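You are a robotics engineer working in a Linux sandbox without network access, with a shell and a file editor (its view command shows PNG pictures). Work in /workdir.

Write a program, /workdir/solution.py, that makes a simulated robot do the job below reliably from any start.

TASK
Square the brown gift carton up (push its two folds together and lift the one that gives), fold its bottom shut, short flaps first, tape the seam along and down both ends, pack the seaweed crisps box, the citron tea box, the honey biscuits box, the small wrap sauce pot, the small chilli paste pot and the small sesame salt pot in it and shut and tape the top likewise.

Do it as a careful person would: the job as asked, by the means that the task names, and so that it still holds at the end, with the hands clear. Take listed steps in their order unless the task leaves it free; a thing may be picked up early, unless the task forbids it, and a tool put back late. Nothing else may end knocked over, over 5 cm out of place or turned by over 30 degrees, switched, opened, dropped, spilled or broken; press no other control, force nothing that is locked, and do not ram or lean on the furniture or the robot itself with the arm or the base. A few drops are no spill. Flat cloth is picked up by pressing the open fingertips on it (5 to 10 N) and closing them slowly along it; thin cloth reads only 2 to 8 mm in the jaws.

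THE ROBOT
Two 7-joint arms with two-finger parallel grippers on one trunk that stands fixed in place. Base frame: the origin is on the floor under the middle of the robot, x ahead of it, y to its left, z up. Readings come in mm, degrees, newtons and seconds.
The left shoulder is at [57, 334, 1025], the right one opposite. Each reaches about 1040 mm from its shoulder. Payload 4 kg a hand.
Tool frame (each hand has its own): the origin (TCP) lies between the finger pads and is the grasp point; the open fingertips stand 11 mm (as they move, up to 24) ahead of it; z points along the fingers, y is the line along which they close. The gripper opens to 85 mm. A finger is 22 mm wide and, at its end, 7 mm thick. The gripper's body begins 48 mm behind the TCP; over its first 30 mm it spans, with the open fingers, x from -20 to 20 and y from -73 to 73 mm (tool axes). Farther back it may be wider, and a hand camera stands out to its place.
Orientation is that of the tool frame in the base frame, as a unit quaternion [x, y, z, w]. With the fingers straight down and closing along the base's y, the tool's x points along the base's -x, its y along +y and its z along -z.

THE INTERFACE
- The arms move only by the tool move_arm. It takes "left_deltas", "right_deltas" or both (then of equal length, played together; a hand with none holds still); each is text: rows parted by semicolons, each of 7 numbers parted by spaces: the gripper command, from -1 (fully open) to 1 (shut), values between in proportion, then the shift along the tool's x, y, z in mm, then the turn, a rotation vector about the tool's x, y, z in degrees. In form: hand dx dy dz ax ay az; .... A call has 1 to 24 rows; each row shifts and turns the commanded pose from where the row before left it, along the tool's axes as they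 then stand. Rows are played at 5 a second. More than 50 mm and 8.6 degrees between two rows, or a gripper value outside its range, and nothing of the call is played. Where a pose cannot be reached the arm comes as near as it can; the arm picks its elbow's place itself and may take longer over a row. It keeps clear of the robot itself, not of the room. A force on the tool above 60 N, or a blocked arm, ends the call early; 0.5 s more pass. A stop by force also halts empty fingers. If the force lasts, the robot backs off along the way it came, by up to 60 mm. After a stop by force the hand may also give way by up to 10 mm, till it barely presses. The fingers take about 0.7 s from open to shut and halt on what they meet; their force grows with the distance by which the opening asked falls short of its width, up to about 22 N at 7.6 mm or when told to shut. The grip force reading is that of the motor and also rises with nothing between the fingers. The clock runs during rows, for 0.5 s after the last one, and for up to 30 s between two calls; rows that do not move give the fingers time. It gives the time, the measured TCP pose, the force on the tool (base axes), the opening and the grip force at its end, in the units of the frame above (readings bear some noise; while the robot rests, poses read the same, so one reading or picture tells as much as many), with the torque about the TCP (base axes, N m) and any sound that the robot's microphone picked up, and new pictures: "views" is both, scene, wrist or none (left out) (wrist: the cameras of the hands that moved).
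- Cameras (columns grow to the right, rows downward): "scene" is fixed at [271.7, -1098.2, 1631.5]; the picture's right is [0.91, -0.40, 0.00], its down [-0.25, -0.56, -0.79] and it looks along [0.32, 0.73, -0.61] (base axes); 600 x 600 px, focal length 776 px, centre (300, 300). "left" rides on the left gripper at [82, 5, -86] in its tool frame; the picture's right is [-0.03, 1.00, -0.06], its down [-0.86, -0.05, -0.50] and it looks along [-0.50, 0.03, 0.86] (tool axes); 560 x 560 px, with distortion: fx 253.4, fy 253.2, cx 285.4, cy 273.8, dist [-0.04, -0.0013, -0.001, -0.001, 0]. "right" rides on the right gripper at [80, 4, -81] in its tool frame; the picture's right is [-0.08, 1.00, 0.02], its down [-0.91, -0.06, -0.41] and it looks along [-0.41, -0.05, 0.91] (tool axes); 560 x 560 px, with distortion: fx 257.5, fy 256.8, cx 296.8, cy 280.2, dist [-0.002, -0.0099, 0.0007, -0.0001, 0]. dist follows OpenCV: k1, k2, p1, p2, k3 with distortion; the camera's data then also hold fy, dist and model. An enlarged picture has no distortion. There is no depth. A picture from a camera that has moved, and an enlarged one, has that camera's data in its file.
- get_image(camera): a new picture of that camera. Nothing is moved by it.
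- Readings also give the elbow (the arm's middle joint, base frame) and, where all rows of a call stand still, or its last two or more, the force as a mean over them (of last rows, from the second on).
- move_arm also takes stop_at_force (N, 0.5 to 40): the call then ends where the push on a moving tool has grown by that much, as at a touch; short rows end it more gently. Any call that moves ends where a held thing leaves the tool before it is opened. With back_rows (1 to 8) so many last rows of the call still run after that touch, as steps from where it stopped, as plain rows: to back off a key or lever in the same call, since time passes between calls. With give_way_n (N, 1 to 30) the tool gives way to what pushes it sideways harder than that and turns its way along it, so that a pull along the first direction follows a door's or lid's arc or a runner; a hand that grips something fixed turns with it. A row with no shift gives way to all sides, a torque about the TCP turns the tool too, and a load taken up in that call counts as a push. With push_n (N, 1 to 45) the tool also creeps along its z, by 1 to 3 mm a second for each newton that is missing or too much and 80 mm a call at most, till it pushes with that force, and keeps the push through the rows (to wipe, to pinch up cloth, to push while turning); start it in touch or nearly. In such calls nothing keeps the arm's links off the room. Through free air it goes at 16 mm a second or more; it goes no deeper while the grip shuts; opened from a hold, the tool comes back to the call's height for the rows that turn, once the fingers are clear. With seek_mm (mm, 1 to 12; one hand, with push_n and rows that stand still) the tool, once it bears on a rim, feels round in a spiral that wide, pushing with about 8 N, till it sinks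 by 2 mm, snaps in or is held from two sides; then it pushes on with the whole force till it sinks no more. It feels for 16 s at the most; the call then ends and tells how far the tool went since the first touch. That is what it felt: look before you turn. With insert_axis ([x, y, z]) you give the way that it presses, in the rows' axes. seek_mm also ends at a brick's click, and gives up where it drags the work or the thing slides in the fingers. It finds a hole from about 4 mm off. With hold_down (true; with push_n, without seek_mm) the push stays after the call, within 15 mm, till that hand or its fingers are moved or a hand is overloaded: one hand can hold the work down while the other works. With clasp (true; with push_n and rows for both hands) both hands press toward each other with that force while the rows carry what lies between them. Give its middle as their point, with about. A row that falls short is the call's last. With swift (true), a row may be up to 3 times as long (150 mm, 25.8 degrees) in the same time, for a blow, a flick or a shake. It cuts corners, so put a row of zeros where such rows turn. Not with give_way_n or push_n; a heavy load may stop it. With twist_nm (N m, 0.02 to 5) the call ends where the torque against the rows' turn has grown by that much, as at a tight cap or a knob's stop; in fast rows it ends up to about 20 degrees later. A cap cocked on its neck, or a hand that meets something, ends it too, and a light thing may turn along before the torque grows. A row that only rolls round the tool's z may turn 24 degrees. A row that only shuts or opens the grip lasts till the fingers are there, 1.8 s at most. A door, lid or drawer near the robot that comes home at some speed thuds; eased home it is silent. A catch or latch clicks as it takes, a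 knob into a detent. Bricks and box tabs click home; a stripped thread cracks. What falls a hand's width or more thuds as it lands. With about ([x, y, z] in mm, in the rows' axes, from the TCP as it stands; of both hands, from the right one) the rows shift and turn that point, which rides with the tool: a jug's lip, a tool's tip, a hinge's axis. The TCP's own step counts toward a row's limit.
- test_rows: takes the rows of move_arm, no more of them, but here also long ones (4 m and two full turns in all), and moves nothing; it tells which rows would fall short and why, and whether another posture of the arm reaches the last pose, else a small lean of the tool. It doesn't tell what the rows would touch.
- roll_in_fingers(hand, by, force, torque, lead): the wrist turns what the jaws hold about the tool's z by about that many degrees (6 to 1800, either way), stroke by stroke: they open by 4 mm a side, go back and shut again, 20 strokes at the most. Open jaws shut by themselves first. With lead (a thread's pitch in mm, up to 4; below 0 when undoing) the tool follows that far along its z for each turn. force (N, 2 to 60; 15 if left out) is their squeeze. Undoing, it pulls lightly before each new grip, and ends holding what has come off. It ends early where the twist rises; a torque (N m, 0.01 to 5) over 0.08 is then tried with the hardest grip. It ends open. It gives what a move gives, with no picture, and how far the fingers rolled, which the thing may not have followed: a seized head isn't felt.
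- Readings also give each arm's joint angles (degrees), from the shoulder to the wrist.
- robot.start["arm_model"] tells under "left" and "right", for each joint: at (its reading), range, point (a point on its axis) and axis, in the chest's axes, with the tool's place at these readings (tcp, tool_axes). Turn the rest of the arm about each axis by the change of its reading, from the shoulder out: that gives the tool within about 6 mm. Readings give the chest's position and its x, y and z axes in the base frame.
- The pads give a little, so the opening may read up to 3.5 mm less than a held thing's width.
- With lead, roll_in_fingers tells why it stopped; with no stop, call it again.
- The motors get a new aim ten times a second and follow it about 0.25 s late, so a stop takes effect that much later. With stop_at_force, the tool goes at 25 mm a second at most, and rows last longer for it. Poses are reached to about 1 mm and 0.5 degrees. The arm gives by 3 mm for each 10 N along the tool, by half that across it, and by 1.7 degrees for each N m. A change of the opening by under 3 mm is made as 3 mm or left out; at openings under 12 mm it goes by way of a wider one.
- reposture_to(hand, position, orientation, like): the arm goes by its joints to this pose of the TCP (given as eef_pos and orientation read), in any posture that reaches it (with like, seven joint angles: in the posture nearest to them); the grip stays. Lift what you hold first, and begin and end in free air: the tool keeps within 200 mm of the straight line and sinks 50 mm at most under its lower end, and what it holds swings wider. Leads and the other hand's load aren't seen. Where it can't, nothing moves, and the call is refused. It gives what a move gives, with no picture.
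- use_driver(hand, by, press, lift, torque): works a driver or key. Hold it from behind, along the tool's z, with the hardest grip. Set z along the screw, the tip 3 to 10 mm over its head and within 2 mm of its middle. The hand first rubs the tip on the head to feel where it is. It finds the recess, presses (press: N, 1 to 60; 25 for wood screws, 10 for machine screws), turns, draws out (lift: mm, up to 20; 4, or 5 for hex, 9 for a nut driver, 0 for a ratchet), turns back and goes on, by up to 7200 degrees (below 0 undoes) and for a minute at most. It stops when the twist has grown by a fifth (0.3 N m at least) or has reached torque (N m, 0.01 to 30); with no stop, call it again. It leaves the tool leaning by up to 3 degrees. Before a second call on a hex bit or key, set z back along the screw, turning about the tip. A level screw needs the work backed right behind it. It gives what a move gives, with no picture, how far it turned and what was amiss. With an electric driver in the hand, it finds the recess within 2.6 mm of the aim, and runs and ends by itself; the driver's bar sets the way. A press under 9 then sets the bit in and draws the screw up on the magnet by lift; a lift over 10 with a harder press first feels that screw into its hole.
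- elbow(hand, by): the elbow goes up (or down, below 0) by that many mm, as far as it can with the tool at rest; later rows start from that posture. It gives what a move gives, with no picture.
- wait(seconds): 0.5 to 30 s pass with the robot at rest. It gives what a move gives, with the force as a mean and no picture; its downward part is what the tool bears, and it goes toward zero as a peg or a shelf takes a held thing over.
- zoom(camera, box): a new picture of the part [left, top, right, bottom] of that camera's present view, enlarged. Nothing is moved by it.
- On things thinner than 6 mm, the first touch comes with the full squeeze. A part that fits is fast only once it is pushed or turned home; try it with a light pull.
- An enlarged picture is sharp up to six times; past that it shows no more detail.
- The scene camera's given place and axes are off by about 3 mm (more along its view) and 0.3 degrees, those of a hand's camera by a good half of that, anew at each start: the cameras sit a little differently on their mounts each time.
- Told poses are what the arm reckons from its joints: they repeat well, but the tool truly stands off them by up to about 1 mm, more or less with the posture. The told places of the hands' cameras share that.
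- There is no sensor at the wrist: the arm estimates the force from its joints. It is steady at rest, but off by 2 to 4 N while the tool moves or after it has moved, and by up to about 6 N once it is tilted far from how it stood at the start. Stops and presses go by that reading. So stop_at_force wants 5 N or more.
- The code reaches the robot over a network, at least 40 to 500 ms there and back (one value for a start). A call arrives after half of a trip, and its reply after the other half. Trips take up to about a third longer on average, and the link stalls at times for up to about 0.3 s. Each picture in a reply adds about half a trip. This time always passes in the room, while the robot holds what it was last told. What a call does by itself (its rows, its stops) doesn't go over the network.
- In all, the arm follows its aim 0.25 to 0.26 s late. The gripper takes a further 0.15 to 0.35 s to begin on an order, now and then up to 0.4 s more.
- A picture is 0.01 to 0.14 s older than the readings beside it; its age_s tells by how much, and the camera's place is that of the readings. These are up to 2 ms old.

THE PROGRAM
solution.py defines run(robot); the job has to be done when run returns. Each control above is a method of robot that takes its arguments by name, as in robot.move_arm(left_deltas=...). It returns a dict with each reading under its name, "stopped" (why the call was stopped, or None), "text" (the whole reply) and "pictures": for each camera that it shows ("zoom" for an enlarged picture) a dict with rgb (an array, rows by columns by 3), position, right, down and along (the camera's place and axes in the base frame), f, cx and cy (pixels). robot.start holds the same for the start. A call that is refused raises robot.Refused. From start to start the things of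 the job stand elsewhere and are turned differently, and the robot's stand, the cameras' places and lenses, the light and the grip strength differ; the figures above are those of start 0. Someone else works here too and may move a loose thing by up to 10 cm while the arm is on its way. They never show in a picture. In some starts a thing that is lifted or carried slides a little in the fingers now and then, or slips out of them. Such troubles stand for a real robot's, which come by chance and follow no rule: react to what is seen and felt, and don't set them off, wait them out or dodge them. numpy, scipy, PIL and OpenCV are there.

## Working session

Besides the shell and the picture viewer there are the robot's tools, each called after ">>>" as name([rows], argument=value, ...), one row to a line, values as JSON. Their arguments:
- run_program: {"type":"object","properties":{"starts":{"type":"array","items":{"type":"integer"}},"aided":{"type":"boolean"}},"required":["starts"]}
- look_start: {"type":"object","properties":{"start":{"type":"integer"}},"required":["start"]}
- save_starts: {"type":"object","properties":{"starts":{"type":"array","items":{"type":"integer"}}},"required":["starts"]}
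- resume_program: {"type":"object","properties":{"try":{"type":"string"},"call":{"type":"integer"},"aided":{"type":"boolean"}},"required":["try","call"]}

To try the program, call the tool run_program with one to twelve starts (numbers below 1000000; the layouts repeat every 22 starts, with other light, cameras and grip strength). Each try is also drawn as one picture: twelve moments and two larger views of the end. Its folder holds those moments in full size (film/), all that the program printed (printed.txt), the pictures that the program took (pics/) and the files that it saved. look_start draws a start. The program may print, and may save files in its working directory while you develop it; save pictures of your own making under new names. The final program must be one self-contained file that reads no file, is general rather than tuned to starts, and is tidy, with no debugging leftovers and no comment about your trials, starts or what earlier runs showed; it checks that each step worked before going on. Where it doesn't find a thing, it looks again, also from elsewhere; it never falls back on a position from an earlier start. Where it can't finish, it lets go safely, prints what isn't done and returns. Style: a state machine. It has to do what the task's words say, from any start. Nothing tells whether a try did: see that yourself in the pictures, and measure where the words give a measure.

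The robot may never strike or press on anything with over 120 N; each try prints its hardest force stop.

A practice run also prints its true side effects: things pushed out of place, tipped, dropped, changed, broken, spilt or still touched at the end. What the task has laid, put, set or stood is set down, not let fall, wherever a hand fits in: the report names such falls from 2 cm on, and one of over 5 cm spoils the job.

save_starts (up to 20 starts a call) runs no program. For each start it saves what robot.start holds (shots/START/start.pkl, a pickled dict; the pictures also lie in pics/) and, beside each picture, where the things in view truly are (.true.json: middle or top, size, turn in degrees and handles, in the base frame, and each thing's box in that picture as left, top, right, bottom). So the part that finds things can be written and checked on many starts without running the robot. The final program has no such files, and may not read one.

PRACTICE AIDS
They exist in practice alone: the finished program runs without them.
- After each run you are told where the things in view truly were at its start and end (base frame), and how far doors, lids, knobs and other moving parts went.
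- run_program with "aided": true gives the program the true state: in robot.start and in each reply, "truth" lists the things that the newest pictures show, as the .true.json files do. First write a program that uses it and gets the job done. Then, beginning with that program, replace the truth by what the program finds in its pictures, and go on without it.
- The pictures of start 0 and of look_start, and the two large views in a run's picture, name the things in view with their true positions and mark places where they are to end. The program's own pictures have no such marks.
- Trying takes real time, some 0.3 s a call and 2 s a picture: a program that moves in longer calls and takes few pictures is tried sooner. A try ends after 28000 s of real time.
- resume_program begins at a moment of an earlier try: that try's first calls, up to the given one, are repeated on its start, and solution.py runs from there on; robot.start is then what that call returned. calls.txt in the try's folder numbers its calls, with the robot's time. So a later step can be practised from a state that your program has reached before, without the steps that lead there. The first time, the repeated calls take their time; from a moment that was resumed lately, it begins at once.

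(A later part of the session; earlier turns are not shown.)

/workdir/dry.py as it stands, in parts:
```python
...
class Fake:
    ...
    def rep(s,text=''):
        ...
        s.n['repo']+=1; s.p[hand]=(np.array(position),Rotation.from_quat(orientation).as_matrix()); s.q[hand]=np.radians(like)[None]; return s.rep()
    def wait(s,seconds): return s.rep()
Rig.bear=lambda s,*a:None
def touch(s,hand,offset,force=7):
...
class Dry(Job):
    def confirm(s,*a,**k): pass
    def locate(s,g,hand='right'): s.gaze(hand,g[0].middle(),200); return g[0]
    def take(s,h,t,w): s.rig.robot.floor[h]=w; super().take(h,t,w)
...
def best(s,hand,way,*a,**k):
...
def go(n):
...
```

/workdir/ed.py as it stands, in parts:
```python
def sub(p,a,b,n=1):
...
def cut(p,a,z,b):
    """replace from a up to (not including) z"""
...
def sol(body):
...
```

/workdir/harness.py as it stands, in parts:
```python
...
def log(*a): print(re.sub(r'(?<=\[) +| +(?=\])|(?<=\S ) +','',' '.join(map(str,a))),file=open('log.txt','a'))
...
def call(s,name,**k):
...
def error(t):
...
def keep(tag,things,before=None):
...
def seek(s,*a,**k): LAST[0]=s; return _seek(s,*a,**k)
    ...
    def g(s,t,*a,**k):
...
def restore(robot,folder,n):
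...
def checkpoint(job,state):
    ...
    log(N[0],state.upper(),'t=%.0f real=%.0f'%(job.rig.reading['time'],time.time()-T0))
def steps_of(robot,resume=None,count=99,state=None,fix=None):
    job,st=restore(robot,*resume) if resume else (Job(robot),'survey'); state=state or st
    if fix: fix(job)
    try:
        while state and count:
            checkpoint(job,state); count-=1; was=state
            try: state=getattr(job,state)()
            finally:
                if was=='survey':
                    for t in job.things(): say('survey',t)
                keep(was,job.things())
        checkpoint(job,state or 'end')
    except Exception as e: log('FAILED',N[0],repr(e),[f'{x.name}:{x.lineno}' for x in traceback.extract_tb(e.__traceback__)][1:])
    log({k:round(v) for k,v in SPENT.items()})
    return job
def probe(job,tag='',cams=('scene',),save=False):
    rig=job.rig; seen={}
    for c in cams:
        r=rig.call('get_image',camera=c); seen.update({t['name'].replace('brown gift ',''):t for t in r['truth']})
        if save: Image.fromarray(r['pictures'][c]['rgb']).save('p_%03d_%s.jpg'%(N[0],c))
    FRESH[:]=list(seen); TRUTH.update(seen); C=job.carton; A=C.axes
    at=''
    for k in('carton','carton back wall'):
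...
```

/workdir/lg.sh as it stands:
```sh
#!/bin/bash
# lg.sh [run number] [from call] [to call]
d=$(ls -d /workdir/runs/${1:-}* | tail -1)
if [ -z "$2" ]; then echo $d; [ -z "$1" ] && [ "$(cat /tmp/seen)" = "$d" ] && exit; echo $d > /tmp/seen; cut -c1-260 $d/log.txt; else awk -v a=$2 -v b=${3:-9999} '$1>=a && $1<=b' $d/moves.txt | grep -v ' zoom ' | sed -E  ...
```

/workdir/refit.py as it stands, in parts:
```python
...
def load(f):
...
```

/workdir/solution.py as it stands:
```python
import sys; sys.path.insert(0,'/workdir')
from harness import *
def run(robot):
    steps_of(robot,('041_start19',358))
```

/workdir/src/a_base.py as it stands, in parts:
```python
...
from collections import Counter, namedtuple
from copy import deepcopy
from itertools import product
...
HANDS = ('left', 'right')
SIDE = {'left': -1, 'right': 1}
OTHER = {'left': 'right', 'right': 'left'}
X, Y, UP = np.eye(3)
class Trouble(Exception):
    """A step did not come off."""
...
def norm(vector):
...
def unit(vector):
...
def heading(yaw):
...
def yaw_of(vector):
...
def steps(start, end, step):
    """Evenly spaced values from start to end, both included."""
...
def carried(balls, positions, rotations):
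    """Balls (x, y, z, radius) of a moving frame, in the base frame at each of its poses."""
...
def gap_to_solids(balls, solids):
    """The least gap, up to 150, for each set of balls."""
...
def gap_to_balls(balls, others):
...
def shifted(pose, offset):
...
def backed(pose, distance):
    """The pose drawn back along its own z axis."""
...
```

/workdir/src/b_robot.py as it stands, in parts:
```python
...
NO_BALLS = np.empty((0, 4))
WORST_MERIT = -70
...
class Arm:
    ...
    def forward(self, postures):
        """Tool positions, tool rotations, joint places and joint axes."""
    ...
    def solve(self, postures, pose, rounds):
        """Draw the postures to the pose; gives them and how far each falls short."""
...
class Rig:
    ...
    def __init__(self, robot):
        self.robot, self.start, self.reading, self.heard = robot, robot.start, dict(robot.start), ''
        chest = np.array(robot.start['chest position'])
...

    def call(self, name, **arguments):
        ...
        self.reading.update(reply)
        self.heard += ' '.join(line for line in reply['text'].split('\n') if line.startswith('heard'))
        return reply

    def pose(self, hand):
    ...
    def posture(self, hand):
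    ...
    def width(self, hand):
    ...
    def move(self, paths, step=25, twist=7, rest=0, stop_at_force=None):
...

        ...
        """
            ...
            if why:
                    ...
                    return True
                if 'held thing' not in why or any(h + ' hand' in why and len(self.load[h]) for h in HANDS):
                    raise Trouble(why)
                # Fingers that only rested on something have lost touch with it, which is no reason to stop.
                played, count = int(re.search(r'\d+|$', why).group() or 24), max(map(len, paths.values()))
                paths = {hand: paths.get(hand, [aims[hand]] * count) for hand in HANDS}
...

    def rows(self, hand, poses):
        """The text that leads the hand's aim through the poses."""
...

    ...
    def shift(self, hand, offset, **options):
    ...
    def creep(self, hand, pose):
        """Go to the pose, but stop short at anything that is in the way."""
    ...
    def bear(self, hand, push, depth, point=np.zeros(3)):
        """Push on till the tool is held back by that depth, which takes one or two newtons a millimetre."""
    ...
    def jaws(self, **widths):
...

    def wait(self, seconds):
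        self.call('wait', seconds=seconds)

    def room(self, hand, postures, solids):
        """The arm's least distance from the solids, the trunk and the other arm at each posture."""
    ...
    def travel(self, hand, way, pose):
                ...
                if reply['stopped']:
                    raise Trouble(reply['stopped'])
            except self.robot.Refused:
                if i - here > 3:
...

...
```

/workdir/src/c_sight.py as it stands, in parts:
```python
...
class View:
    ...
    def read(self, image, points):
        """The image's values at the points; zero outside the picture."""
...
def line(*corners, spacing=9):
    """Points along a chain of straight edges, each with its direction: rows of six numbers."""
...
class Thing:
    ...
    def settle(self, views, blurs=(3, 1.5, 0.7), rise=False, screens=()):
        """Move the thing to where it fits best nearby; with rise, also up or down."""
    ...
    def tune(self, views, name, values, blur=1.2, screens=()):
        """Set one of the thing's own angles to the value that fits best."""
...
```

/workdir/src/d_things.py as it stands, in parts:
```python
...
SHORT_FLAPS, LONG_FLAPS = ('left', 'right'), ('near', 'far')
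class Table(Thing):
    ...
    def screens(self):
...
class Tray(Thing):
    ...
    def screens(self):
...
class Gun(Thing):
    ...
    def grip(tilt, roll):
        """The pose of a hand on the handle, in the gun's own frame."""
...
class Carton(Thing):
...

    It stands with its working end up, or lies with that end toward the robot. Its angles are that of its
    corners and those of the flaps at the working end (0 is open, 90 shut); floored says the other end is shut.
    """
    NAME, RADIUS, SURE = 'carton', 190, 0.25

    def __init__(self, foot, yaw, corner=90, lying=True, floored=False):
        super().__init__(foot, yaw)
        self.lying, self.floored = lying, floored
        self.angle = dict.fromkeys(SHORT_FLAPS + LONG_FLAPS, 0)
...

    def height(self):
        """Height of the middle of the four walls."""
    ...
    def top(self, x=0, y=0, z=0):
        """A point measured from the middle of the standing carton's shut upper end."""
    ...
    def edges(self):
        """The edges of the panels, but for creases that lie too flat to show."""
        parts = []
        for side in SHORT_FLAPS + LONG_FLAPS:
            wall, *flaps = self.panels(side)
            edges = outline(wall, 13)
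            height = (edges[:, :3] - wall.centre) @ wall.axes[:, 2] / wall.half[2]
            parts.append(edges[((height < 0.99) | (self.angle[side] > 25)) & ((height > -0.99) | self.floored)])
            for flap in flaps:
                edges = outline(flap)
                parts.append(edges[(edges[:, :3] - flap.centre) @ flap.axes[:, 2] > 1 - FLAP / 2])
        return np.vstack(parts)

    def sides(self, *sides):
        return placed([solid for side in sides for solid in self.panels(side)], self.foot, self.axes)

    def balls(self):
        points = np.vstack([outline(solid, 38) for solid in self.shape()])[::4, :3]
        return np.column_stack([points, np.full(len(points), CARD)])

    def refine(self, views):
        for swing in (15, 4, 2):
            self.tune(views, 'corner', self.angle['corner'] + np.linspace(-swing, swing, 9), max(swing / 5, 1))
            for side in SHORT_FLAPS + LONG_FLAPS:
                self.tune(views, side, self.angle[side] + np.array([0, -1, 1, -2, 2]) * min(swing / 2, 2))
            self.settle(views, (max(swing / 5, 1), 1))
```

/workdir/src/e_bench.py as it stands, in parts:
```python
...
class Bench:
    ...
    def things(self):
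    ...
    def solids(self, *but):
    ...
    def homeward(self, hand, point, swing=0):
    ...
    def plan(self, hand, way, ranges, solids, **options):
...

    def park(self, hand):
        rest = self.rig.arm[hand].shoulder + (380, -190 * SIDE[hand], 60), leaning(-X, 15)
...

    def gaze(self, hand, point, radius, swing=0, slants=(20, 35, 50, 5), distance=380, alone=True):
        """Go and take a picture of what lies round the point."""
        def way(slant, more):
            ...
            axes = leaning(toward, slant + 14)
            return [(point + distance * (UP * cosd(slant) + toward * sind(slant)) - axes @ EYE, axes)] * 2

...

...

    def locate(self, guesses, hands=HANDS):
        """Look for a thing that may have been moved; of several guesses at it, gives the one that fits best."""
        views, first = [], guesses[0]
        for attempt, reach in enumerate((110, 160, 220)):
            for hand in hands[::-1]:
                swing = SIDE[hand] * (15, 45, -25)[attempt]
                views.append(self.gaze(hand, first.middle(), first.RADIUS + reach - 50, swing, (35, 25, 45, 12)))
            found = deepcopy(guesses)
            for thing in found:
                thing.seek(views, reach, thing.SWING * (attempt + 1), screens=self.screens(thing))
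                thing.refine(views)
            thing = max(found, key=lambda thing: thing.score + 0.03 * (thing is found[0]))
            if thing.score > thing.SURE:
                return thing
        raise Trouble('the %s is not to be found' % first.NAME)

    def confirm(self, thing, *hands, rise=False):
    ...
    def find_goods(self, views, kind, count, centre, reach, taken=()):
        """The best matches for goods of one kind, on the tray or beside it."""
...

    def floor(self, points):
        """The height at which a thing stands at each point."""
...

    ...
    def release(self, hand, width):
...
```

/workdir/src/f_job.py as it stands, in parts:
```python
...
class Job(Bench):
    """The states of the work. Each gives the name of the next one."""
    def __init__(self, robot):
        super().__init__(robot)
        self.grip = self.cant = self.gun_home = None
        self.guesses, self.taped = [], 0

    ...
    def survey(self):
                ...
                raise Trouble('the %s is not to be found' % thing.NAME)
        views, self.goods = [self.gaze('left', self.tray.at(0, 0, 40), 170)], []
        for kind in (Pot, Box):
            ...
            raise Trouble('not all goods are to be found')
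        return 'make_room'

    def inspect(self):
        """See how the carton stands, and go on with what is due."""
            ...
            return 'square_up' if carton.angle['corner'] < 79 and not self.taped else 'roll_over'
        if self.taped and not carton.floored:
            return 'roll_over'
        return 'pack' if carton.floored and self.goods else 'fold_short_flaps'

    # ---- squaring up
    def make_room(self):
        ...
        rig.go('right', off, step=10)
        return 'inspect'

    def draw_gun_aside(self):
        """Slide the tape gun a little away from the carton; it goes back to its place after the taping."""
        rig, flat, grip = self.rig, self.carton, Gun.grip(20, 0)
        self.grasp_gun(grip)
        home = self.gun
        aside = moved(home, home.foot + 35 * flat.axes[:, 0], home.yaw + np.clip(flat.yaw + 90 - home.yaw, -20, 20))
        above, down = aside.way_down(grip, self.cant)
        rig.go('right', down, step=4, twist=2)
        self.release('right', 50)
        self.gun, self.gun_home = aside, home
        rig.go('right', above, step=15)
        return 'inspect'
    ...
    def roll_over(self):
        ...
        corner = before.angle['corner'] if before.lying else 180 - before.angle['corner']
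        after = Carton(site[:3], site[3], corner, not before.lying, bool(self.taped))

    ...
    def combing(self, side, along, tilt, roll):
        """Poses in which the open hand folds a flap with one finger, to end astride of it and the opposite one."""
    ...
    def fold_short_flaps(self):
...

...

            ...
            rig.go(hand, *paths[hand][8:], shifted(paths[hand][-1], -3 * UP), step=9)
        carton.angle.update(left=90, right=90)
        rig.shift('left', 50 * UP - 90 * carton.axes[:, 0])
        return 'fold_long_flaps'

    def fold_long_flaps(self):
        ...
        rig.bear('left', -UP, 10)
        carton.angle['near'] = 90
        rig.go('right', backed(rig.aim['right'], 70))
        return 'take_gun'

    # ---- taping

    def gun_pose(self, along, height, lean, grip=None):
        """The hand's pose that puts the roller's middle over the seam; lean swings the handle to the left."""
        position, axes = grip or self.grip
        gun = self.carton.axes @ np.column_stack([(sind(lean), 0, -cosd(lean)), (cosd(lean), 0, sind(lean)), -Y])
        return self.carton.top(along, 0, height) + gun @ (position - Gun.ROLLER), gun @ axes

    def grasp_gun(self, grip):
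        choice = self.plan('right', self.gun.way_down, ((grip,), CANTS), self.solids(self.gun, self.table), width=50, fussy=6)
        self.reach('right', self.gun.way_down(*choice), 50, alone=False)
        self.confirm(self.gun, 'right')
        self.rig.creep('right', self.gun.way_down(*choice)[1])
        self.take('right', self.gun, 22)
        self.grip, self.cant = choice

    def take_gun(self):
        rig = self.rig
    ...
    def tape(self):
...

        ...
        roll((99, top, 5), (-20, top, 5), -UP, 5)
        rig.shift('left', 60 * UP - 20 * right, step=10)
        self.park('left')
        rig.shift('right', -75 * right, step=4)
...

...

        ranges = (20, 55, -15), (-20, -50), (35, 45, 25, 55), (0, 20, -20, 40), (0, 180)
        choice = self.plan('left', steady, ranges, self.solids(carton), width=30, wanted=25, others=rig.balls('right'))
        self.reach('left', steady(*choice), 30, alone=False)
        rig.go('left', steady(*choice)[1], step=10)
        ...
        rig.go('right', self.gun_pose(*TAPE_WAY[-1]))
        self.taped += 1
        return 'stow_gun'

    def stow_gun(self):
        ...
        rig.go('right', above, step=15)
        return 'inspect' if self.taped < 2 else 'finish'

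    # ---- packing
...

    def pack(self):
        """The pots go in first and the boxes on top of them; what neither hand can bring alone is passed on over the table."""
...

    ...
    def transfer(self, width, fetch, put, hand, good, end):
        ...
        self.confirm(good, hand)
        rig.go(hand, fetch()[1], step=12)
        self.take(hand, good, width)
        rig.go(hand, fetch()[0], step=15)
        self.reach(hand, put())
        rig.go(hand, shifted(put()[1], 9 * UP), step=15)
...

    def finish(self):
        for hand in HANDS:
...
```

View /workdir/v/a.png

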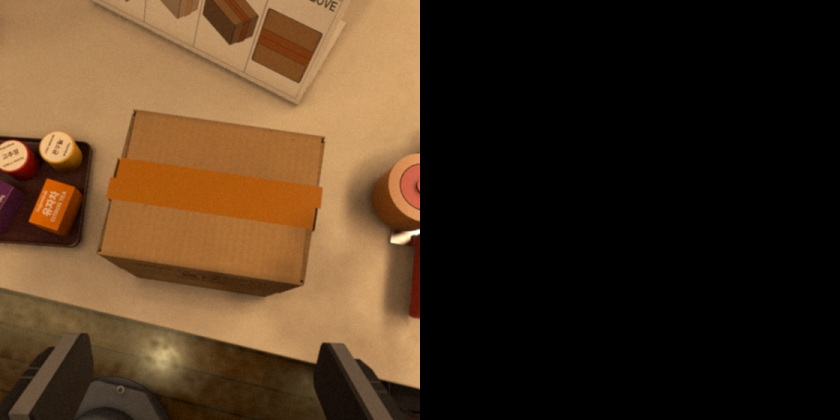

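```bash
cd /workdir && cat > /tmp/e.py <<'EOF'
from ed import *
# ---- rig
sub('b','''        self.heard += ' '.join(line for line in reply['text'].split('\\n') if line.startswith('heard'))
''','')
sub('b',"self.robot, self.start, self.reading, self.heard = robot, robot.start, dict(robot.start), ''","self.robot, self.start, self.reading = robot, robot.start, dict(robot.start)")
sub('b','''                if 'held thing' not in why or any(h + ' hand' in why and len(self.load[h]) for h in HANDS):
                    raise Trouble(why)
                # Fingers that only rested on something have lost touch with it, which is no reason to stop.
''','''                self.heed(why, [h for h in HANDS if h + ' hand' in why])
''')
sub('b','''    def rows(self, hand, poses):''','''    def heed(self, why, hands):
        """Raise a stop as a Trouble, unless fingers that only rested on something have lost touch with it."""
        if 'held thing' not in why:
            raise Trouble(why)
        for hand in hands:
            if len(self.load[hand]):
                self.load[hand] = NO_BALLS
                raise Trouble('the %s hand has lost what it held' % hand)

    def rows(self, hand, poses):''')
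sub('b','''                    raise Trouble(reply['stopped'])
''','''                    self.heed(reply['stopped'], [hand])
                    continue
''')
sub('b','''    def wait(self, seconds):
        self.call('wait', seconds=seconds)

''','')
# ---- things
sub('d',"self.lying, self.floored = lying, floored","self.lying, self.floored, self.sealed = lying, floored, False")
sub('d',"""floored says the other end is shut.
""","""sealed says that this end has
    been taped, floored that the other one has.
""")
sub('d','''        parts = []
        for side in SHORT_FLAPS + LONG_FLAPS:
            wall''','''        top = self.height() + 47.5
        parts = [line((-108, y, top), (108, y, top)) for y in (-25, 25) if self.sealed]
        for side in SHORT_FLAPS + LONG_FLAPS:
            wall''')
cut('d','''            for side in SHORT_FLAPS + LONG_FLAPS:
                self.tune''',None,'''            for side in SHORT_FLAPS + LONG_FLAPS:
                if self.angle[side] < 85:
                    step = swing / 2 if self.angle[side] > 12 else min(swing / 2, 2)
                    self.tune(views, side, self.angle[side] + step * np.array([0, -1, 1, -2, 2]), max(step / 3, 1.2))
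            self.settle(views, (max(swing / 5, 1), 1))

    def bare_spots(self, views):
        """How many spots of the seam and of its two ends show no tape, which is much less blue than the card."""
        spots = [((x, 0), (10, 0), UP) for x in steps(-88, 88, 22)]
        spots += [((108.5 * s, -depth), (0, 3), s * self.axes[:, 0]) for s in (-1, 1) for depth in (10, 27)]
        bare = 0
        for middle, spread, normal in spots:
            rows = np.linspace(np.subtract(middle, spread), np.add(middle, spread), 4)
            points = np.array([[self.top(x, y, z) for x, z in rows for y in ys] for ys in ((-16, -9, 9, 16), (-55, -40, 40, 55))])
            view = max(views, key=lambda view: unit(view.eye - points[0, 0]) @ normal * view.read(view.free, points).mean())
            colours = np.log(view.read(view.rgb, points) + 5)
            tape, card = np.median(colours[..., 0] - colours[..., 2], 1)
            bare += tape - card < 0.25
        return bare

    def let_go(self):
        """Flaps that nothing holds spring back by about half; short ones stay down under a long one."""
        covered = max(self.angle[side] for side in LONG_FLAPS) > 25
        for side in () if self.sealed else LONG_FLAPS if covered else SHORT_FLAPS:
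            self.angle[side] = min(self.angle[side], 52 if self.angle[side] > 70 else 36)


''')
# ---- bench
cut('e','''    def locate(self''','''    def confirm(''','''    def locate(self, guesses, hands=HANDS):
        """Look for a thing that may have been moved; of several guesses at it, gives the one that fits best."""
        views, first = [], guesses[0]
        for attempt, (reach, swing) in enumerate(((110, 15), (160, 45), (220, -25))):
            for hand in hands[::-1]:
                views.append(self.gaze(hand, first.middle(), first.RADIUS + reach - 50, SIDE[hand] * swing, alone=len(hands) > 1))
            found = deepcopy(guesses)
            for thing in found:
                thing.seek(views, reach, thing.SWING * (attempt + 1), screens=self.screens(thing))
                thing.refine(views)
            thing = max(found, key=lambda thing: thing.score + 0.03 * (thing is found[0]))
            if thing.score > thing.SURE:
                return thing
        raise Trouble('the %s is not to be found' % first.NAME)

''')
sub('e',"slants=(20, 35, 50, 5), distance=380, alone=True):","slants=(35, 25, 45, 12), alone=True):")
sub('e',"point + distance * (UP","point + 380 * (UP")
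sub('e','''    def gaze(self''','''    def withdraw(self, hand):
        """Draw the hand back from whatever it is near, the clearest way."""
        rig = self.rig
        position, axes = rig.aim[hand] = rig.pose(hand)
        ways = unit([-axes[:, 2], UP - axes[:, 2], UP])
        balls = carried(rig.hand(hand), position + ways[:, None] * np.array([[0], [15], [40], [80], [140]]), axes)
        gaps = np.minimum(gap_to_solids(balls, self.solids()), gap_to_balls(balls, rig.balls(OTHER[hand])))
        if gaps[0, 0] < 25:
            rig.shift(hand, 140 * ways[np.minimum(gaps, 30).sum(1).argmax()], step=12)

    def gaze(self''')
sub('e','''    def floor(self''','''    def find_all_goods(self, spots):
        """Look for the goods that are still to be packed: on the tray, round the given spots, then farther afield."""
        wanted = {kind: 3 - sum(isinstance(good, kind) for good in self.packed) for kind in (Pot, Box)}
        around = [self.tray.foot + 150 * heading(yaw) for yaw in (-90, 0, 90)]
        self.goods = []
        for i, centre in enumerate([self.tray.foot, *spots, *around, self.tray.foot]):
            hand = 'left' if centre[1] > -200 else 'right'
            views = [self.gaze(hand, centre + 40 * UP, 190, 25 * (i % 3 - 1) * (i > 0), (20, 35, 50, 5))]
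            for kind, count in wanted.items():
                missing = count - sum(isinstance(good, kind) for good in self.goods)
                self.goods += self.find_goods(views, kind, missing, centre, 130, self.goods) if missing else []
            if len(self.goods) == sum(wanted.values()):
                return
        raise Trouble('not all goods are to be found')

    def floor(self''')
# ---- job
cut('f',"        views, self.goods = [self.gaze('left'","        return 'make_room'\n\n    def inspect","        self.find_all_goods([])\n")
sub('f','''        if self.taped and not carton.floored:
            return 'roll_over'
        return 'pack' if carton.floored and self.goods else 'fold_short_flaps'
''','''        if carton.sealed:
            return 'check_tape' if self.taped == carton.floored else 'roll_over'
        if carton.floored and len(self.packed) < 6:
            return 'count_goods'
        if carton.angle['near'] > 20:
            return 'press_flaps' if carton.angle['far'] > 25 else 'fold_long_flaps'
        return 'fold_short_flaps'
''')
sub('f',"not before.lying, bool(self.taped))","not before.lying, self.taped > 0)")
sub('f','''        carton.angle.update(left=90, right=90)
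''','''            carton.angle[hand] = 90
            self.expect(hand, paths[hand][-1], 'a short flap does not go down')
''')
sub('f','''        carton.angle['near'] = 90
        rig.go('right', backed(rig.aim['right'], 70))
        return 'take_gun'
''','''        carton.angle['near'] = 90
        self.expect('left', self.combing(*comb)[-1], 'the long flaps do not lie flat')
        rig.go('right', backed(rig.aim['right'], 70))
        return 'take_gun'

    def press_flaps(self):
        """Long flaps that were shut before are pressed down together, from above."""
        rig, carton = self.rig, self.carton

        def way(tilt, roll):
            pose = self.combing('near', -62, tilt, roll)[-1]
            return [shifted(pose, 120 * UP), pose]

        choice = self.plan('left', way, ((42, 50, 34, 58), (180, 0)), self.solids(carton), width=85)
        self.reach('left', way(*choice), 85)
        rig.go('left', way(*choice)[1], step=8)
        rig.bear('left', -UP, 10)
        carton.angle.update(near=90, far=90)
        self.expect('left', way(*choice)[1], 'the long flaps do not lie flat')
        return 'take_gun'
''')
sub('e','''    def park(self''','''    def expect(self, hand, pose, complaint):
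        if norm(self.rig.pose(hand)[0] - pose[0]) > 9:
            raise Trouble(complaint)

    def park(self''')
cut('f',"        choice = self.plan('left', steady","        self.reach('left', steady","""        for _ in range(3):
            if rig.best('left', steady, ranges, self.solids(carton), 30, 25, rig.balls('right'))[1] > -15:
                break
            rig.call('elbow', hand='right', by=-45)
        choice = self.plan('left', steady, ranges, self.solids(carton), width=30, wanted=25, others=rig.balls('right'))
""")
sub('f',"        self.taped += 1\n        return 'stow_gun'","        return 'stow_gun'")
sub('f',"        rig.shift('left', 60 * UP - 20 * right, step=10)\n","        carton.sealed = True\n        rig.shift('left', 60 * UP - 20 * right, step=10)\n")
sub('f',"""        return 'inspect' if self.taped < 2 else 'finish'
""",'''        return 'inspect'

    def check_tape(self):
        carton, views = self.carton, []
        for hand in HANDS[::-1]:
            swing = carton.yaw - 90 + 65 * SIDE[hand] - yaw_of(self.homeward(hand, carton.foot))
            views.append(self.gaze(hand, carton.top(), 150, swing, (48, 56, 42)))
        if carton.bare_spots(views):
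            print('The tape does not cover the seam and both ends; taping again.')
            return 'press_flaps'
        self.taped += 1
        return 'finish' if carton.floored else 'roll_over'
''')
sub('f','''    def pack(self):''','''    def count_goods(self):
        self.find_all_goods([good.foot for good in self.goods if norm(good.foot - self.tray.foot) > 130])
        return 'pack'

    def pack(self):''')
sub('f',"        rig.go(hand, fetch()[1], step=12)\n","        rig.creep(hand, fetch()[1])\n")
cut('f','''    def finish(self):''',None,'''    # ---- ending and recovering

    def finish(self):
        for hand in HANDS:
            self.park(hand)

    def put_down(self):
        """Set down whatever is still held, and note where anything was lost."""
        rig = self.rig
        for hand, thing in list(self.held.items()):
            if not len(rig.load[hand]):
                self.gun_home = self.gun_home or (deepcopy(thing) if thing is self.gun else None)
                thing.foot = np.append(rig.pose(hand)[0][:2], thing.foot[2])
                self.release(hand, min(85, rig.opening[hand] + 10))
            elif thing is self.gun:
                self.withdraw(hand)
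                self.stow_gun()
            else:
                self.withdraw(hand)
                self.set_down(hand, self.way_back)

    def recover(self, state):
        """Get the hands free and clear after a Trouble; gives the state from which to try again."""
        rig = self.rig
        if state == 'survey':
            return state
        if state == 'fold_long_flaps' and rig.opening['left'] < 1:
            rig.jaws(left=14)
        if state != 'take_gun':
            self.withdraw('left')
        self.put_down()
        self.withdraw('right')
        if state in ('draw_gun_aside', 'take_gun', 'tape', 'stow_gun'):
            self.gun = self.locate([self.gun], ('right',))
        if state == 'take_gun':
            return state
        if isinstance(self.carton, Carton):
            self.carton.let_go()
        return 'inspect'

    def undone(self):
        squared = isinstance(self.carton, Carton) and self.carton.angle['corner'] >= 79
        parts = {'squaring the carton up': squared, 'shutting and taping its bottom': self.taped > 0,
                 'packing %d of the six goods' % (6 - len(self.packed)): len(self.packed) == 6,
                 'shutting and taping its top': self.taped > 1}
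        return [part for part, done in parts.items() if not done]


def run(robot):
    job, state, failed, visits = Job(robot), 'survey', False, Counter()
    while state:
        stage = state, job.taped, len(job.packed)
        visits[stage] += 1
        if visits[stage] > (20 if state == 'inspect' else 6):
            break
        try:
            state, failed = job.recover(state) if failed else getattr(job, state)(), False
        except (Trouble, robot.Refused) as trouble:
            print('Trouble in %s: %s' % (state, trouble))
            failed = True
    if state:
        for step in (job.put_down, lambda: job.withdraw('left'), lambda: job.withdraw('right')):
            with suppress(Trouble, robot.Refused):
                step()
    print('Not done: %s.' % '; '.join(job.undone()) if job.undone() else 'The carton is packed, shut and taped.')
''')
sub('a',"from copy import","from contextlib import suppress\nfrom copy import")
cut('f',"        rig.go(hand, fetch()[0], step=15)\n","    # ---- ending",'''        self.way_back = fetch()
        rig.go(hand, fetch()[0], step=15)
        self.set_down(hand, put())
        good.foot, good.yaw = end.foot, end.yaw

    def set_down(self, hand, way):
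        """A box is held too lightly for its touch to be felt."""
        rig = self.rig
        self.reach(hand, way)
        rig.go(hand, shifted(way[1], 45 * UP), step=15)
        if isinstance(self.held[hand], Box):
            rig.creep(hand, way[1])
        else:
            rig.creep(hand, shifted(way[1], 8 * UP))
            rig.touch(hand, -21 * UP)
        self.release(hand, rig.width(hand) + 8)
        rig.go(hand, way[0], step=15)

''')
sub('f',"self.grip = self.cant = self.gun_home = None","self.grip = self.cant = self.gun_home = self.way_back = None")
# ---- dev
sub('dry.py',"    def wait(s,seconds)","""    def elbow(s,hand,by):
        arm=s.arm[hand]; z=lambda q:arm.forward(q)[2][:,3,2]; goal=z(s.q[hand])[0]+by; rng=np.random.default_rng(0); notes.append('elbow')
        for _ in range(12):
            q,e=arm.solve(s.q[hand]+rng.normal(size=(12,7))*.04,s.p[hand],5); ok=((q>arm.low)&(q<arm.high)).all(1)
            if ok.any(): q=q[ok]; s.q[hand]=q[[np.abs(z(q)-goal).argmin()]]
        return s.rep()
    def wait(s,seconds)""")
sub('dry.py',"    def confirm(s","    def find_all_goods(s,a): s.gaze('left',s.tray.foot+40*UP,190,0,(20,35,50,5))\n    def confirm(s")
sub('dry.py',"def locate(s,g,hand='right'): s.gaze(hand,g[0].middle(),200); return g[0]","def locate(s,g,hands=HANDS): [s.gaze(h,g[0].middle(),200,15*SIDE[h]) for h in hands[::-1]]; return g[0]")
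sub('dry.py',"Rig.bear=lambda","Carton.bare_spots=lambda *a:0\nRig.bear=lambda")
cut('harness.py',"def steps_of(","def probe(",'''def steps_of(robot,resume=None,count=99,state=None,fix=None,troubles=3,until=None):
    job,st=restore(robot,*resume) if resume else (Job(robot),'survey'); state=state or st
    if fix: fix(job)
    failed=state.startswith('!'); state=state.strip('!'); visits=Counter()
    while state and count and state!=until:
        checkpoint(job,'!'*failed+state); count-=1; was=state; visits[state,job.taped,len(job.packed)]+=1
        if visits[state,job.taped,len(job.packed)]>(12 if state=='inspect' else 5): break
        try: state,failed=job.recover(state) if failed else getattr(job,state)(),False
        except Exception as e:
            log('FAILED',N[0],repr(e)[:150],*[f'{x.name}:{x.lineno}' for x in traceback.extract_tb(e.__traceback__)][1:]); failed=True; troubles-=1
            if not troubles or not isinstance(e,(Trouble,robot.Refused)): break
        finally:
            if was=='survey':
                log('  survey',*['%s %.2f'%(t.NAME[-3:],t.score)+(' '+error(t) if error(t) and max(map(abs,map(float,re.findall(r'-?[\\d.]+',error(t))[:3])))>3 else '') for t in job.things()])
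            keep(was,job.things())
    checkpoint(job,'!'*failed+(state or 'end'))
    return job
''')
EOF
./py /tmp/e.py; python3 dry.py 17 11 3 7
```

```text
11 21s {'repo': 127, 'move': 229} [ 658.4 -314.2] -90 make_room: m-7 [10.  0.] 10|make_room: m0|roll_over: r.way(0,(48,1),5)=-32 r.way(16,(55,-1),5)=-22
17 24s {'move': 219, 'repo': 124} [ 633.8 -378.4] -90 make_room: m-2|roll_over: r.way(0,(55,-1),5)=-21|tape: l.steadyNone=-inf elbow l.steadyNone=-inf elbow l.steadyNone=-inf elbow l.steadyNone=-inf TROUBLE the left hand has no room or reach for its work @['tape435', 'plan50']
3 18s {'move': 201, 'repo': 101} [ 588.8 -369.5] -90 make_room: m-5|tape: l.steadyNone=-inf elbow l.steadyNone=-inf elbow l.steadyNone=-inf elbow l.steadyNone=-inf TROUBLE the left hand has no room or reach for its work @['tape435', 'plan50']
7 19s {'repo': 131, 'move': 229} [ 643.  -347.9] -90 make_room: m-7 [-10.   0.] -10|make_room: m0
```

```bash
cd /workdir && cat > /tmp/t.py <<'EOF'
from dry import *
import dry
_b=Rig.best
def best(s,hand,way,r,*a,**k):
    c,m=_b(s,hand,way,r,*a,**k)
    if way.__name__=='steady':
        j=s.robot.job; print(j.carton.floored,'tilt%.0f'%np.degrees(np.arcsin(j.grip[1][0,2])),j.grip[1][0,0].round(),np.degrees(s.posture('right')).astype(int),s.arm['right'].forward(s.posture('right'))[2][0,[3,5]].ravel().astype(int),c,'%.0f'%m)
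        if j.carton.floored: pickle.dump((j.carton,j.grip,s.posture('right'),s.load['right']),open('/tmp/st%d.pkl'%n,'wb'))
    return c,m
Rig.best=best
n=int(sys.argv[1]); go(n)
EOF
./py /tmp/t.py 17 | cut -c1-150 > /tmp/a.txt & ./py /tmp/t.py 3 | cut -c1-150; wait; cat /tmp/a.txt
```

```text
False tilt25 -1.0 [ 46  55 -18 102 -78 -96 106] [ 301  -83 1264  304   66  988] (20, -20, 45, -20, 0) -6
False tilt25 -1.0 [ 46  55 -18 102 -78 -96 106] [ 301  -83 1264  304   66  988] (20, -20, 45, -20, 0) -6
True tilt35 -1.0 [  46   67  -20   88  -83 -101  107] [ 333  -53 1184  331  112  917] None -inf
True tilt35 -1.0 [  35   74  -40   87  -69 -116  111] [ 392  -99 1141  331  112  917] None -inf
True tilt35 -1.0 [  35   74  -40   87  -69 -116  111] [ 392  -99 1141  331  112  917] None -inf
True tilt35 -1.0 [  35   74  -40   87  -69 -116  111] [ 392  -99 1141  331  112  917] None -inf
3 19s {'move': 201, 'repo': 101} [ 588.8 -369.5] -90 make_room: m-5|take_gun: r.tapingNone=-inf r.tapingNone=-inf|tape: l.steadyNone=-inf elbow l.stea
False tilt25 -1.0 [ 63  54  16  99 -87 -69 107] [ 216  -26 1270  349   57  998] (-15, -20, 45, 0, 0) -10
False tilt25 -1.0 [ 63  54  16  99 -87 -69 107] [ 216  -26 1270  349   57  998] (-15, -20, 45, 0, 0) -10
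True tilt35 -1.0 [ 48  65  -8  85 -86 -90 111] [ 315  -44 1198  376  103  927] None -inf
True tilt35 -1.0 [  33   72  -37   84  -66 -111  116] [ 398 -115 1152  376  103  927] None -inf
True tilt35 -1.0 [  29   76  -45   84  -60 -116  119] [ 416 -133 1129  376  103  927] None -inf
True tilt35 -1.0 [  29   76  -45   84  -60 -116  119] [ 416 -133 1129  376  103  927] None -inf
17 25s {'move': 219, 'repo': 124} [ 633.8 -378.4] -90 make_room: m-2|roll_over: r.way(0,(55,-1),5)=-21|tape: l.steadyNone=-inf elbow l.steadyNone=-inf
```

```bash
cd /workdir && cat > /tmp/e.py <<'EOF'
from ed import *
sub('f',"ranges = (20, 55, -15), (-20, -50), (35, 45, 25, 55), (0, 20, -20, 40), (0, 180)","ranges = (-15, -45, -70, 20), (-20, -50), (35, 45, 27), (0, -20, 20, -40), (0, 180)")
EOF
./py /tmp/e.py; ./py /tmp/t.py 17 | cut -c1-250 > /tmp/a.txt & ./py /tmp/t.py 3 | cut -c1-250; wait; cat /tmp/a.txt
```

```text
False tilt25 -1.0 [ 46  55 -18 102 -78 -96 106] [ 301  -83 1264  304   66  988] (-15, -50, 45, -20, 0) -6
False tilt25 -1.0 [ 46  55 -18 102 -78 -96 106] [ 301  -83 1264  304   66  988] (-15, -50, 45, -20, 0) -6
True tilt35 -1.0 [  46   67  -20   88  -83 -101  107] [ 333  -53 1184  331  112  917] (-15, -50, 45, -20, 0) -21
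True tilt35 -1.0 [  35   74  -40   87  -69 -116  111] [ 392  -99 1141  331  112  917] None -inf
True tilt35 -1.0 [  35   74  -40   87  -69 -116  111] [ 392  -99 1141  331  112  917] None -inf
True tilt35 -1.0 [  35   74  -40   87  -69 -116  111] [ 392  -99 1141  331  112  917] None -inf
3 19s {'move': 201, 'repo': 101} [ 588.8 -369.5] -90 make_room: m-5|take_gun: r.tapingNone=-inf r.tapingNone=-inf|tape: l.steady(-15,-50,45,-20,0)=-21 elbow l.steadyNone=-inf elbow l.steadyNone=-inf elbow l.steadyNone=-inf TROUBLE the left hand has n
False tilt25 -1.0 [ 63  54  16  99 -87 -69 107] [ 216  -26 1270  349   57  998] (-15, -20, 45, 0, 0) -6
False tilt25 -1.0 [ 63  54  16  99 -87 -69 107] [ 216  -26 1270  349   57  998] (-15, -20, 45, 0, 0) -6
True tilt35 -1.0 [ 48  65  -8  85 -86 -90 111] [ 315  -44 1198  376  103  927] (-45, -50, 35, -20, 0) -23
True tilt35 -1.0 [  33   72  -37   84  -66 -111  116] [ 398 -115 1152  376  103  927] None -inf
True tilt35 -1.0 [  29   76  -45   84  -60 -116  119] [ 416 -133 1129  376  103  927] None -inf
True tilt35 -1.0 [  29   76  -45   84  -60 -116  119] [ 416 -133 1129  376  103  927] None -inf
17 24s {'move': 219, 'repo': 124} [ 633.8 -378.4] -90 make_room: m-2|roll_over: r.way(0,(55,-1),5)=-21|tape: l.steady(-45,-50,35,-20,0)=-23 elbow l.steadyNone=-inf elbow l.steadyNone=-inf elbow l.steadyNone=-inf TROUBLE the left hand has no room or r
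```

```bash
cd /workdir && cat > /tmp/e.py <<'EOF'
from ed import *
cut('f',"        for _ in range(3):\n            if rig.best('left', steady","        choice = self.plan('left', steady","""        if rig.best('left', steady, ranges, self.solids(carton), 30, 25, rig.balls('right'))[1] < WORST_MERIT:
            rig.call('elbow', hand='right', by=60)
""")
sol("steps_of(robot)")
EOF
./py /tmp/e.py
```

```text
(no output)
```

>>> run_program(starts=[41,23], aided=true)

```text
start 41: the program ran to its end; ended at 599 s after 241 calls; force stops 0; side effects: gift carton back bottom is still touched; gift carton front bottom is still touched; picture: runs/043_start41/film.png
truly, at the start (base frame, mm): brown gift carton middle [670.0, -205.0, 732.0], turned -111.0 degrees; seaweed crisps box middle [623.0, 172.0, 752.0], turned 11.0 degrees; brown gift carton inside top [633.0, -190.0, 814.0], turned -111.0 degrees; citron tea box middle [643.0, 3.0, 752.0], turned -6.0 degrees; honey biscuits box middle [629.0, 98.0, 752.0], turned 166.0 degrees; small wrap sauce pot middle [702.0, 169.0, 752.0], turned -91.0 degrees; small chilli paste pot middle [706.0, 86.0, 752.0], turned -53.0 degrees; small sesame salt pot middle [735.0, 21.0, 752.0], turned 173.0 degrees; brown gift carton back bottom flap middle [532.0, -323.0, 742.0], turned to 0.0 degrees (shut 90.0, open 0.0); brown gift carton right bottom flap middle [527.0, -348.0, 735.0], turned to -0.0 degrees (shut 90.0, open 0.0); brown gift carton front bottom flap middle [590.0, -174.0, 732.0], turned to 0.0 degrees (shut 90.0, open 0.0); brown gift carton left bottom flap middle [602.0, -152.0, 739.0], turned to 0.0 degrees (shut 90.0, open 0.0); brown gift carton back wall middle [613.0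, -354.0, 742.0], turned to 178.0 degrees (shut 90.0, open 0.0); goods tray middle [664.0, 96.0, 736.0], turned 7.0 degrees; brown gift carton left wall middle [679.0, -181.0, 739.0], turned to 2.0 degrees (shut 90.0, open 0.0); brown gift carton back top flap middle [693.0, -385.0, 742.0], turned to 0.0 degrees (shut 90.0, open 0.0)
truly, at the end (base frame, mm): brown gift carton middle [559.0, -268.0, 857.0], turned -95.0 degrees; seaweed crisps box middle [623.0, 172.0, 752.0], turned 11.0 degrees; brown gift carton inside top [640.0, -275.0, 897.0], turned -95.0 degrees; citron tea box middle [643.0, 3.0, 752.0], turned -6.0 degrees; honey biscuits box middle [629.0, 98.0, 752.0], turned 166.0 degrees; small wrap sauce pot middle [702.0, 169.0, 752.0], turned -91.0 degrees; small chilli paste pot middle [706.0, 86.0, 752.0], turned -53.0 degrees; small sesame salt pot middle [735.0, 21.0, 752.0], turned 173.0 degrees; brown gift carton left bottom flap middle [644.0, -212.0, 899.0], turned to 89.4 degrees (shut 90.0, open 0.0); brown gift carton front bottom flap middle [599.0, -272.0, 910.0], turned to 78.9 degrees (shut 90.0, open 0.0); brown gift carton back bottom flap middle [682.0, -285.0, 912.0], turned to 76.8 degrees (shut 90.0, open 0.0); brown gift carton left wall middle [650.0, -172.0, 857.0], turned to 87.8 degrees (shut 90.0, open 0.0); brown gift carton back wall middle [721.0, -288.0, 857.0], turned to 92.2 degrees (shut 90.0, open 0.0); brown gift carton right bottom flap middle [636.0, -344.0, 899.0], turned to 89.4 degrees (shut 90.0, open 0.0); brown gift carton left top flap middle [650.0, -172.0, 775.0], turned to -0.0 degrees (shut 90.0, open 0.0); brown gift carton right wall middle [631.0, -385.0, 857.0], turned to 87.8 degrees (shut 90.0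, open 0.0)
truly, parts that move: brown gift carton back bottom flap turns from 90 (shut) to 0 (open) degrees: 0 at the start, 0 to 90.3 on the way, 76.8 at the end; brown gift carton right bottom flap turns from 90 (shut) to 0 (open) degrees: -0 at the start, -0 to 91.1 on the way, 89.4 at the end; brown gift carton front bottom flap turns from 90 (shut) to 0 (open) degrees: 0 at the start, -0.5 to 90.2 on the way, 78.9 at the end; brown gift carton left bottom flap turns from 90 (shut) to 0 (open) degrees: 0 at the start, 0 to 91.1 on the way, 89.4 at the end; brown gift carton back wall turns from 90 (shut) to 0 (open) degrees: 178 at the start, 45 to 178 on the way, 92.2 at the end; brown gift carton left wall turns from 90 (shut) to 0 (open) degrees: 2 at the start, 2 to 90.8 on the way, 87.8 at the end; brown gift carton back top flap turns from 90 (shut) to 0 (open) degrees: 0 at the start, 0 to 3.1 on the way, 0.8 at the end; brown gift carton right wall turns from 90 (shut) to 0 (open) degrees: 2 at the start, 2 to 135 on the way, 87.8 at the end
The tape does not cover the seam and both ends; taping again.
The tape does not cover the seam and both ends; taping again.
The tape does not cover the seam and both ends; taping again.

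start 23: the program ran to its end; ended at 1236 s after 509 calls; force stops 0; side effects: gift carton back bottom is still touched; gift carton front bottom is still touched; picture: runs/043_start23/film.png
truly, at the start (base frame, mm): brown gift carton middle [568.0, -277.0, 736.0], turned -86.0 degrees; seaweed crisps box middle [611.0, -18.0, 756.0], turned 73.0 degrees; brown gift carton inside top [529.0, -280.0, 818.0], turned -86.0 degrees; citron tea box middle [685.0, -15.0, 756.0], turned -86.0 degrees; honey biscuits box middle [761.0, -20.0, 756.0], turned 72.0 degrees; small wrap sauce pot middle [761.0, -110.0, 756.0], turned 91.0 degrees; small chilli paste pot middle [693.0, -95.0, 756.0], turned -102.0 degrees; small sesame salt pot middle [612.0, -99.0, 756.0], turned 130.0 degrees; brown gift carton back bottom flap middle [492.0, -443.0, 745.0], turned to 0.0 degrees (shut 90.0, open 0.0); brown gift carton back wall middle [579.0, -437.0, 745.0], turned to 178.0 degrees (shut 90.0, open 0.0); brown gift carton right bottom flap middle [498.0, -467.0, 739.0], turned to -0.0 degrees (shut 90.0, open 0.0); brown gift carton front bottom flap middle [482.0, -283.0, 736.0], turned to 0.0 degrees (shut 90.0, open 0.0); brown gift carton right wall middle [580.0, -462.0, 739.0], turned to 2.0 degrees (shut 90.0, open 0.0); brown gift carton left bottom flap middle [484.0, -258.0, 743.0], turned to 0.0 degrees (shut 90.0, open 0.0); brown gift carton left wall middle [566.0, -252.0, 743.0], turned to 2.0 degrees (shut 90.0, open 0.0); brown gift carton back top flap middle [665.0, -431.0, 745.0], turned to 0.0 degrees (shut 90.0, open 0.0)
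truly, at the end (base frame, mm): brown gift carton middle [530.0, -392.0, 861.0], turned -87.0 degrees; seaweed crisps box middle [611.0, -18.0, 756.0], turned 73.0 degrees; brown gift carton inside top [612.0, -387.0, 900.0], turned -87.0 degrees; citron tea box middle [685.0, -15.0, 756.0], turned -86.0 degrees; honey biscuits box middle [761.0, -20.0, 756.0], turned 72.0 degrees; small wrap sauce pot middle [761.0, -110.0, 756.0], turned 91.0 degrees; small chilli paste pot middle [693.0, -95.0, 756.0], turned -102.0 degrees; small sesame salt pot middle [612.0, -99.0, 756.0], turned 130.0 degrees; brown gift carton left bottom flap middle [606.0, -325.0, 903.0], turned to 89.7 degrees (shut 90.0, open 0.0); brown gift carton left wall middle [606.0, -284.0, 861.0], turned to 87.6 degrees (shut 90.0, open 0.0); brown gift carton front bottom flap middle [571.0, -390.0, 906.0], turned to 90.0 degrees (shut 90.0, open 0.0); brown gift carton back bottom flap middle [653.0, -392.0, 906.0], turned to 90.0 degrees (shut 90.0, open 0.0); brown gift carton back wall middle [694.0, -389.0, 861.0], turned to 92.4 degrees (shut 90.0, open 0.0); brown gift carton right bottom flap middle [617.0, -457.0, 903.0], turned to 89.7 degrees (shut 90.0, open 0.0); brown gift carton left top flap middle [606.0, -284.0, 778.0], turned to -0.0 degrees (shut 90.0, open 0.0); brown gift carton front top flap middle [531.0, -392.0, 774.0], turned to 0.9 degrees (shut 90.0, open 0.0)
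truly, parts that move: brown gift carton back bottom flap turns from 90 (shut) to 0 (open) degrees: 0 at the start, 0 to 90.2 on the way, 90 at the end; brown gift carton back wall turns from 90 (shut) to 0 (open) degrees: 178 at the start, 45 to 178 on the way, 92.4 at the end; brown gift carton right bottom flap turns from 90 (shut) to 0 (open) degrees: -0 at the start, -0 to 92 on the way, 89.7 at the end; brown gift carton front bottom flap turns from 90 (shut) to 0 (open) degrees: 0 at the start, -0.2 to 90.3 on the way, 90 at the end; brown gift carton right wall turns from 90 (shut) to 0 (open) degrees: 2 at the start, 2 to 135 on the way, 87.6 at the end; brown gift carton left bottom flap turns from 90 (shut) to 0 (open) degrees: 0 at the start, 0 to 92 on the way, 89.7 at the end; brown gift carton left wall turns from 90 (shut) to 0 (open) degrees: 2 at the start, 2 to 90.3 on the way, 87.6 at the end; brown gift carton back top flap turns from 90 (shut) to 0 (open) degrees: 0 at the start, -0.1 to 3.6 on the way, 0.6 at the end
The tape does not cover the seam and both ends; taping again.
The tape does not cover the seam and both ends; taping again.
The tape does not cover the seam and both ends; taping again.
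The tape does not cover the seam and both ends; taping again.
The tape does not cover the seam and both ends; taping again.
```

```bash
cd /workdir; ./lg.sh 043; ./lg.sh 044
```

```text
/workdir/runs/043_start41
0 SURVEY t=0 real=0
  survey ble 0.59 ard 0.46 ray 0.51 gun 0.47 ton 0.58 pot 0.63 pot 0.61 pot 0.61 box 0.71 box 0.69 box 0.68
12 MAKE_ROOM t=27 real=28
12 OPEN_UP t=27 real=30
   18 confirm flat carton [640.3 -279.7 729.8] -110.9 s=0.38 err [-1. -0. -0.2]
31 INSPECT t=76 real=104
   38 locate carton [624.3 -324.6 729.2] -111.2 s=0.53 r=3 c=24 err [-0.2 0.9 -0.8] lw=23.4
38 SQUARE_UP t=94 real=125
   46 confirm carton [622.2 -325.4 729.2] -111.4 s=0.42 r=3 c=24 err [-2.3 0.1 -0.8] rw=23.4
56 INSPECT t=143 real=187
   63 locate carton [652.4 -256.9 729.2] -110.0 s=0.51 n=-5 f=-2 c=86 err [0.4 1.1 -1.5] lw=87
63 ROLL_OVER t=158 real=206
   70 confirm carton [649.2 -259.5 729.2] -108.1 s=0.30 n=-5 f=-2 c=86 err [-2.8 -1. -1.5] lw=87 rw=87
76 INSPECT t=194 real=245
   82 locate carton [644.5 -256.8 729.2] -90.2 s=0.43 c=90 err [0.5 0.7 -1.8] lw=90.4 rw=90.4
82 FOLD_SHORT_FLAPS t=204 real=257
   88 confirm carton [644. -257.8 729.2] -90.2 s=0.39 c=90 err [-0. -0.3 -1.8] lw=90.4 rw=90.4
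93 FOLD_LONG_FLAPS t=231 real=286
   97 confirm carton [644.3 -252.2 729.2] -91.2 s=0.32 l=90 r=90 c=90 err [0.3 -0.2 -1.8] lb=90.9 rb=91 lw=88.5 rw=88.5
119 TAKE_GUN t=283 real=363
   123 confirm tape gun [736. -545.7 729.2] 0.9 s=0.57 err [-2. 1.3 -0.8] -0
126 TAPE t=303 real=394
165 STOW_GUN t=397 real=552
171 INSPECT t=414 real=576
   178 locate carton [640.9 -276.5 729.2] -94.6 s=0.25 l=90 r=90 n=90 f=90 c=87 bb=52.5 fb=52.6 lb=88.8 rb=88.8 lw=87.7
178 CHECK_TAPE t=428 real=589
182 PRESS_FLAPS t=435 real=596
FAILED 187 Trouble('the long flaps do not lie flat') press_flaps:367 expect:64
187 !PRESS_FLAPS t=449 real=609
188 INSPECT t=452 real=612
   206 locate carton [640.9 -277.7 729.2] -94.8 s=0.27 l=90 r=90 n=90 f=90 c=88 err [1.4 0.3 -1.8] bb=52.7 fb=52.6 lb=88.8 rb=88.8 lw=87.8
206 CHECK_TAPE t=494 real=658
210 PRESS_FLAPS t=512 real=672
FAILED 214 Trouble('the long flaps do not lie flat') press_flaps:367 expect:64
214 !PRESS_FLAPS t=525 real=683
215 INSPECT t=528 real=686
   233 locate carton [641.3 -277.7 729.2] -95.0 s=0.27 l=90 r=90 n=90 f=90 c=88 err [1.3 0.3 -1.8] bb=52.7 fb=52.6 lb=88.7 rb=88.7 lw=87.9
233 CHECK_TAPE t=570 real=730
237 PRESS_FLAPS t=587 real=742
FAILED 241 Trouble('the long flaps do not lie flat') press_flaps:367 expect:64
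241 !PRESS_FLAPS t=599 real=752
ls: cannot access '/workdir/runs/044*': No such file or directory
cut: /log.txt: No such file or directory
```

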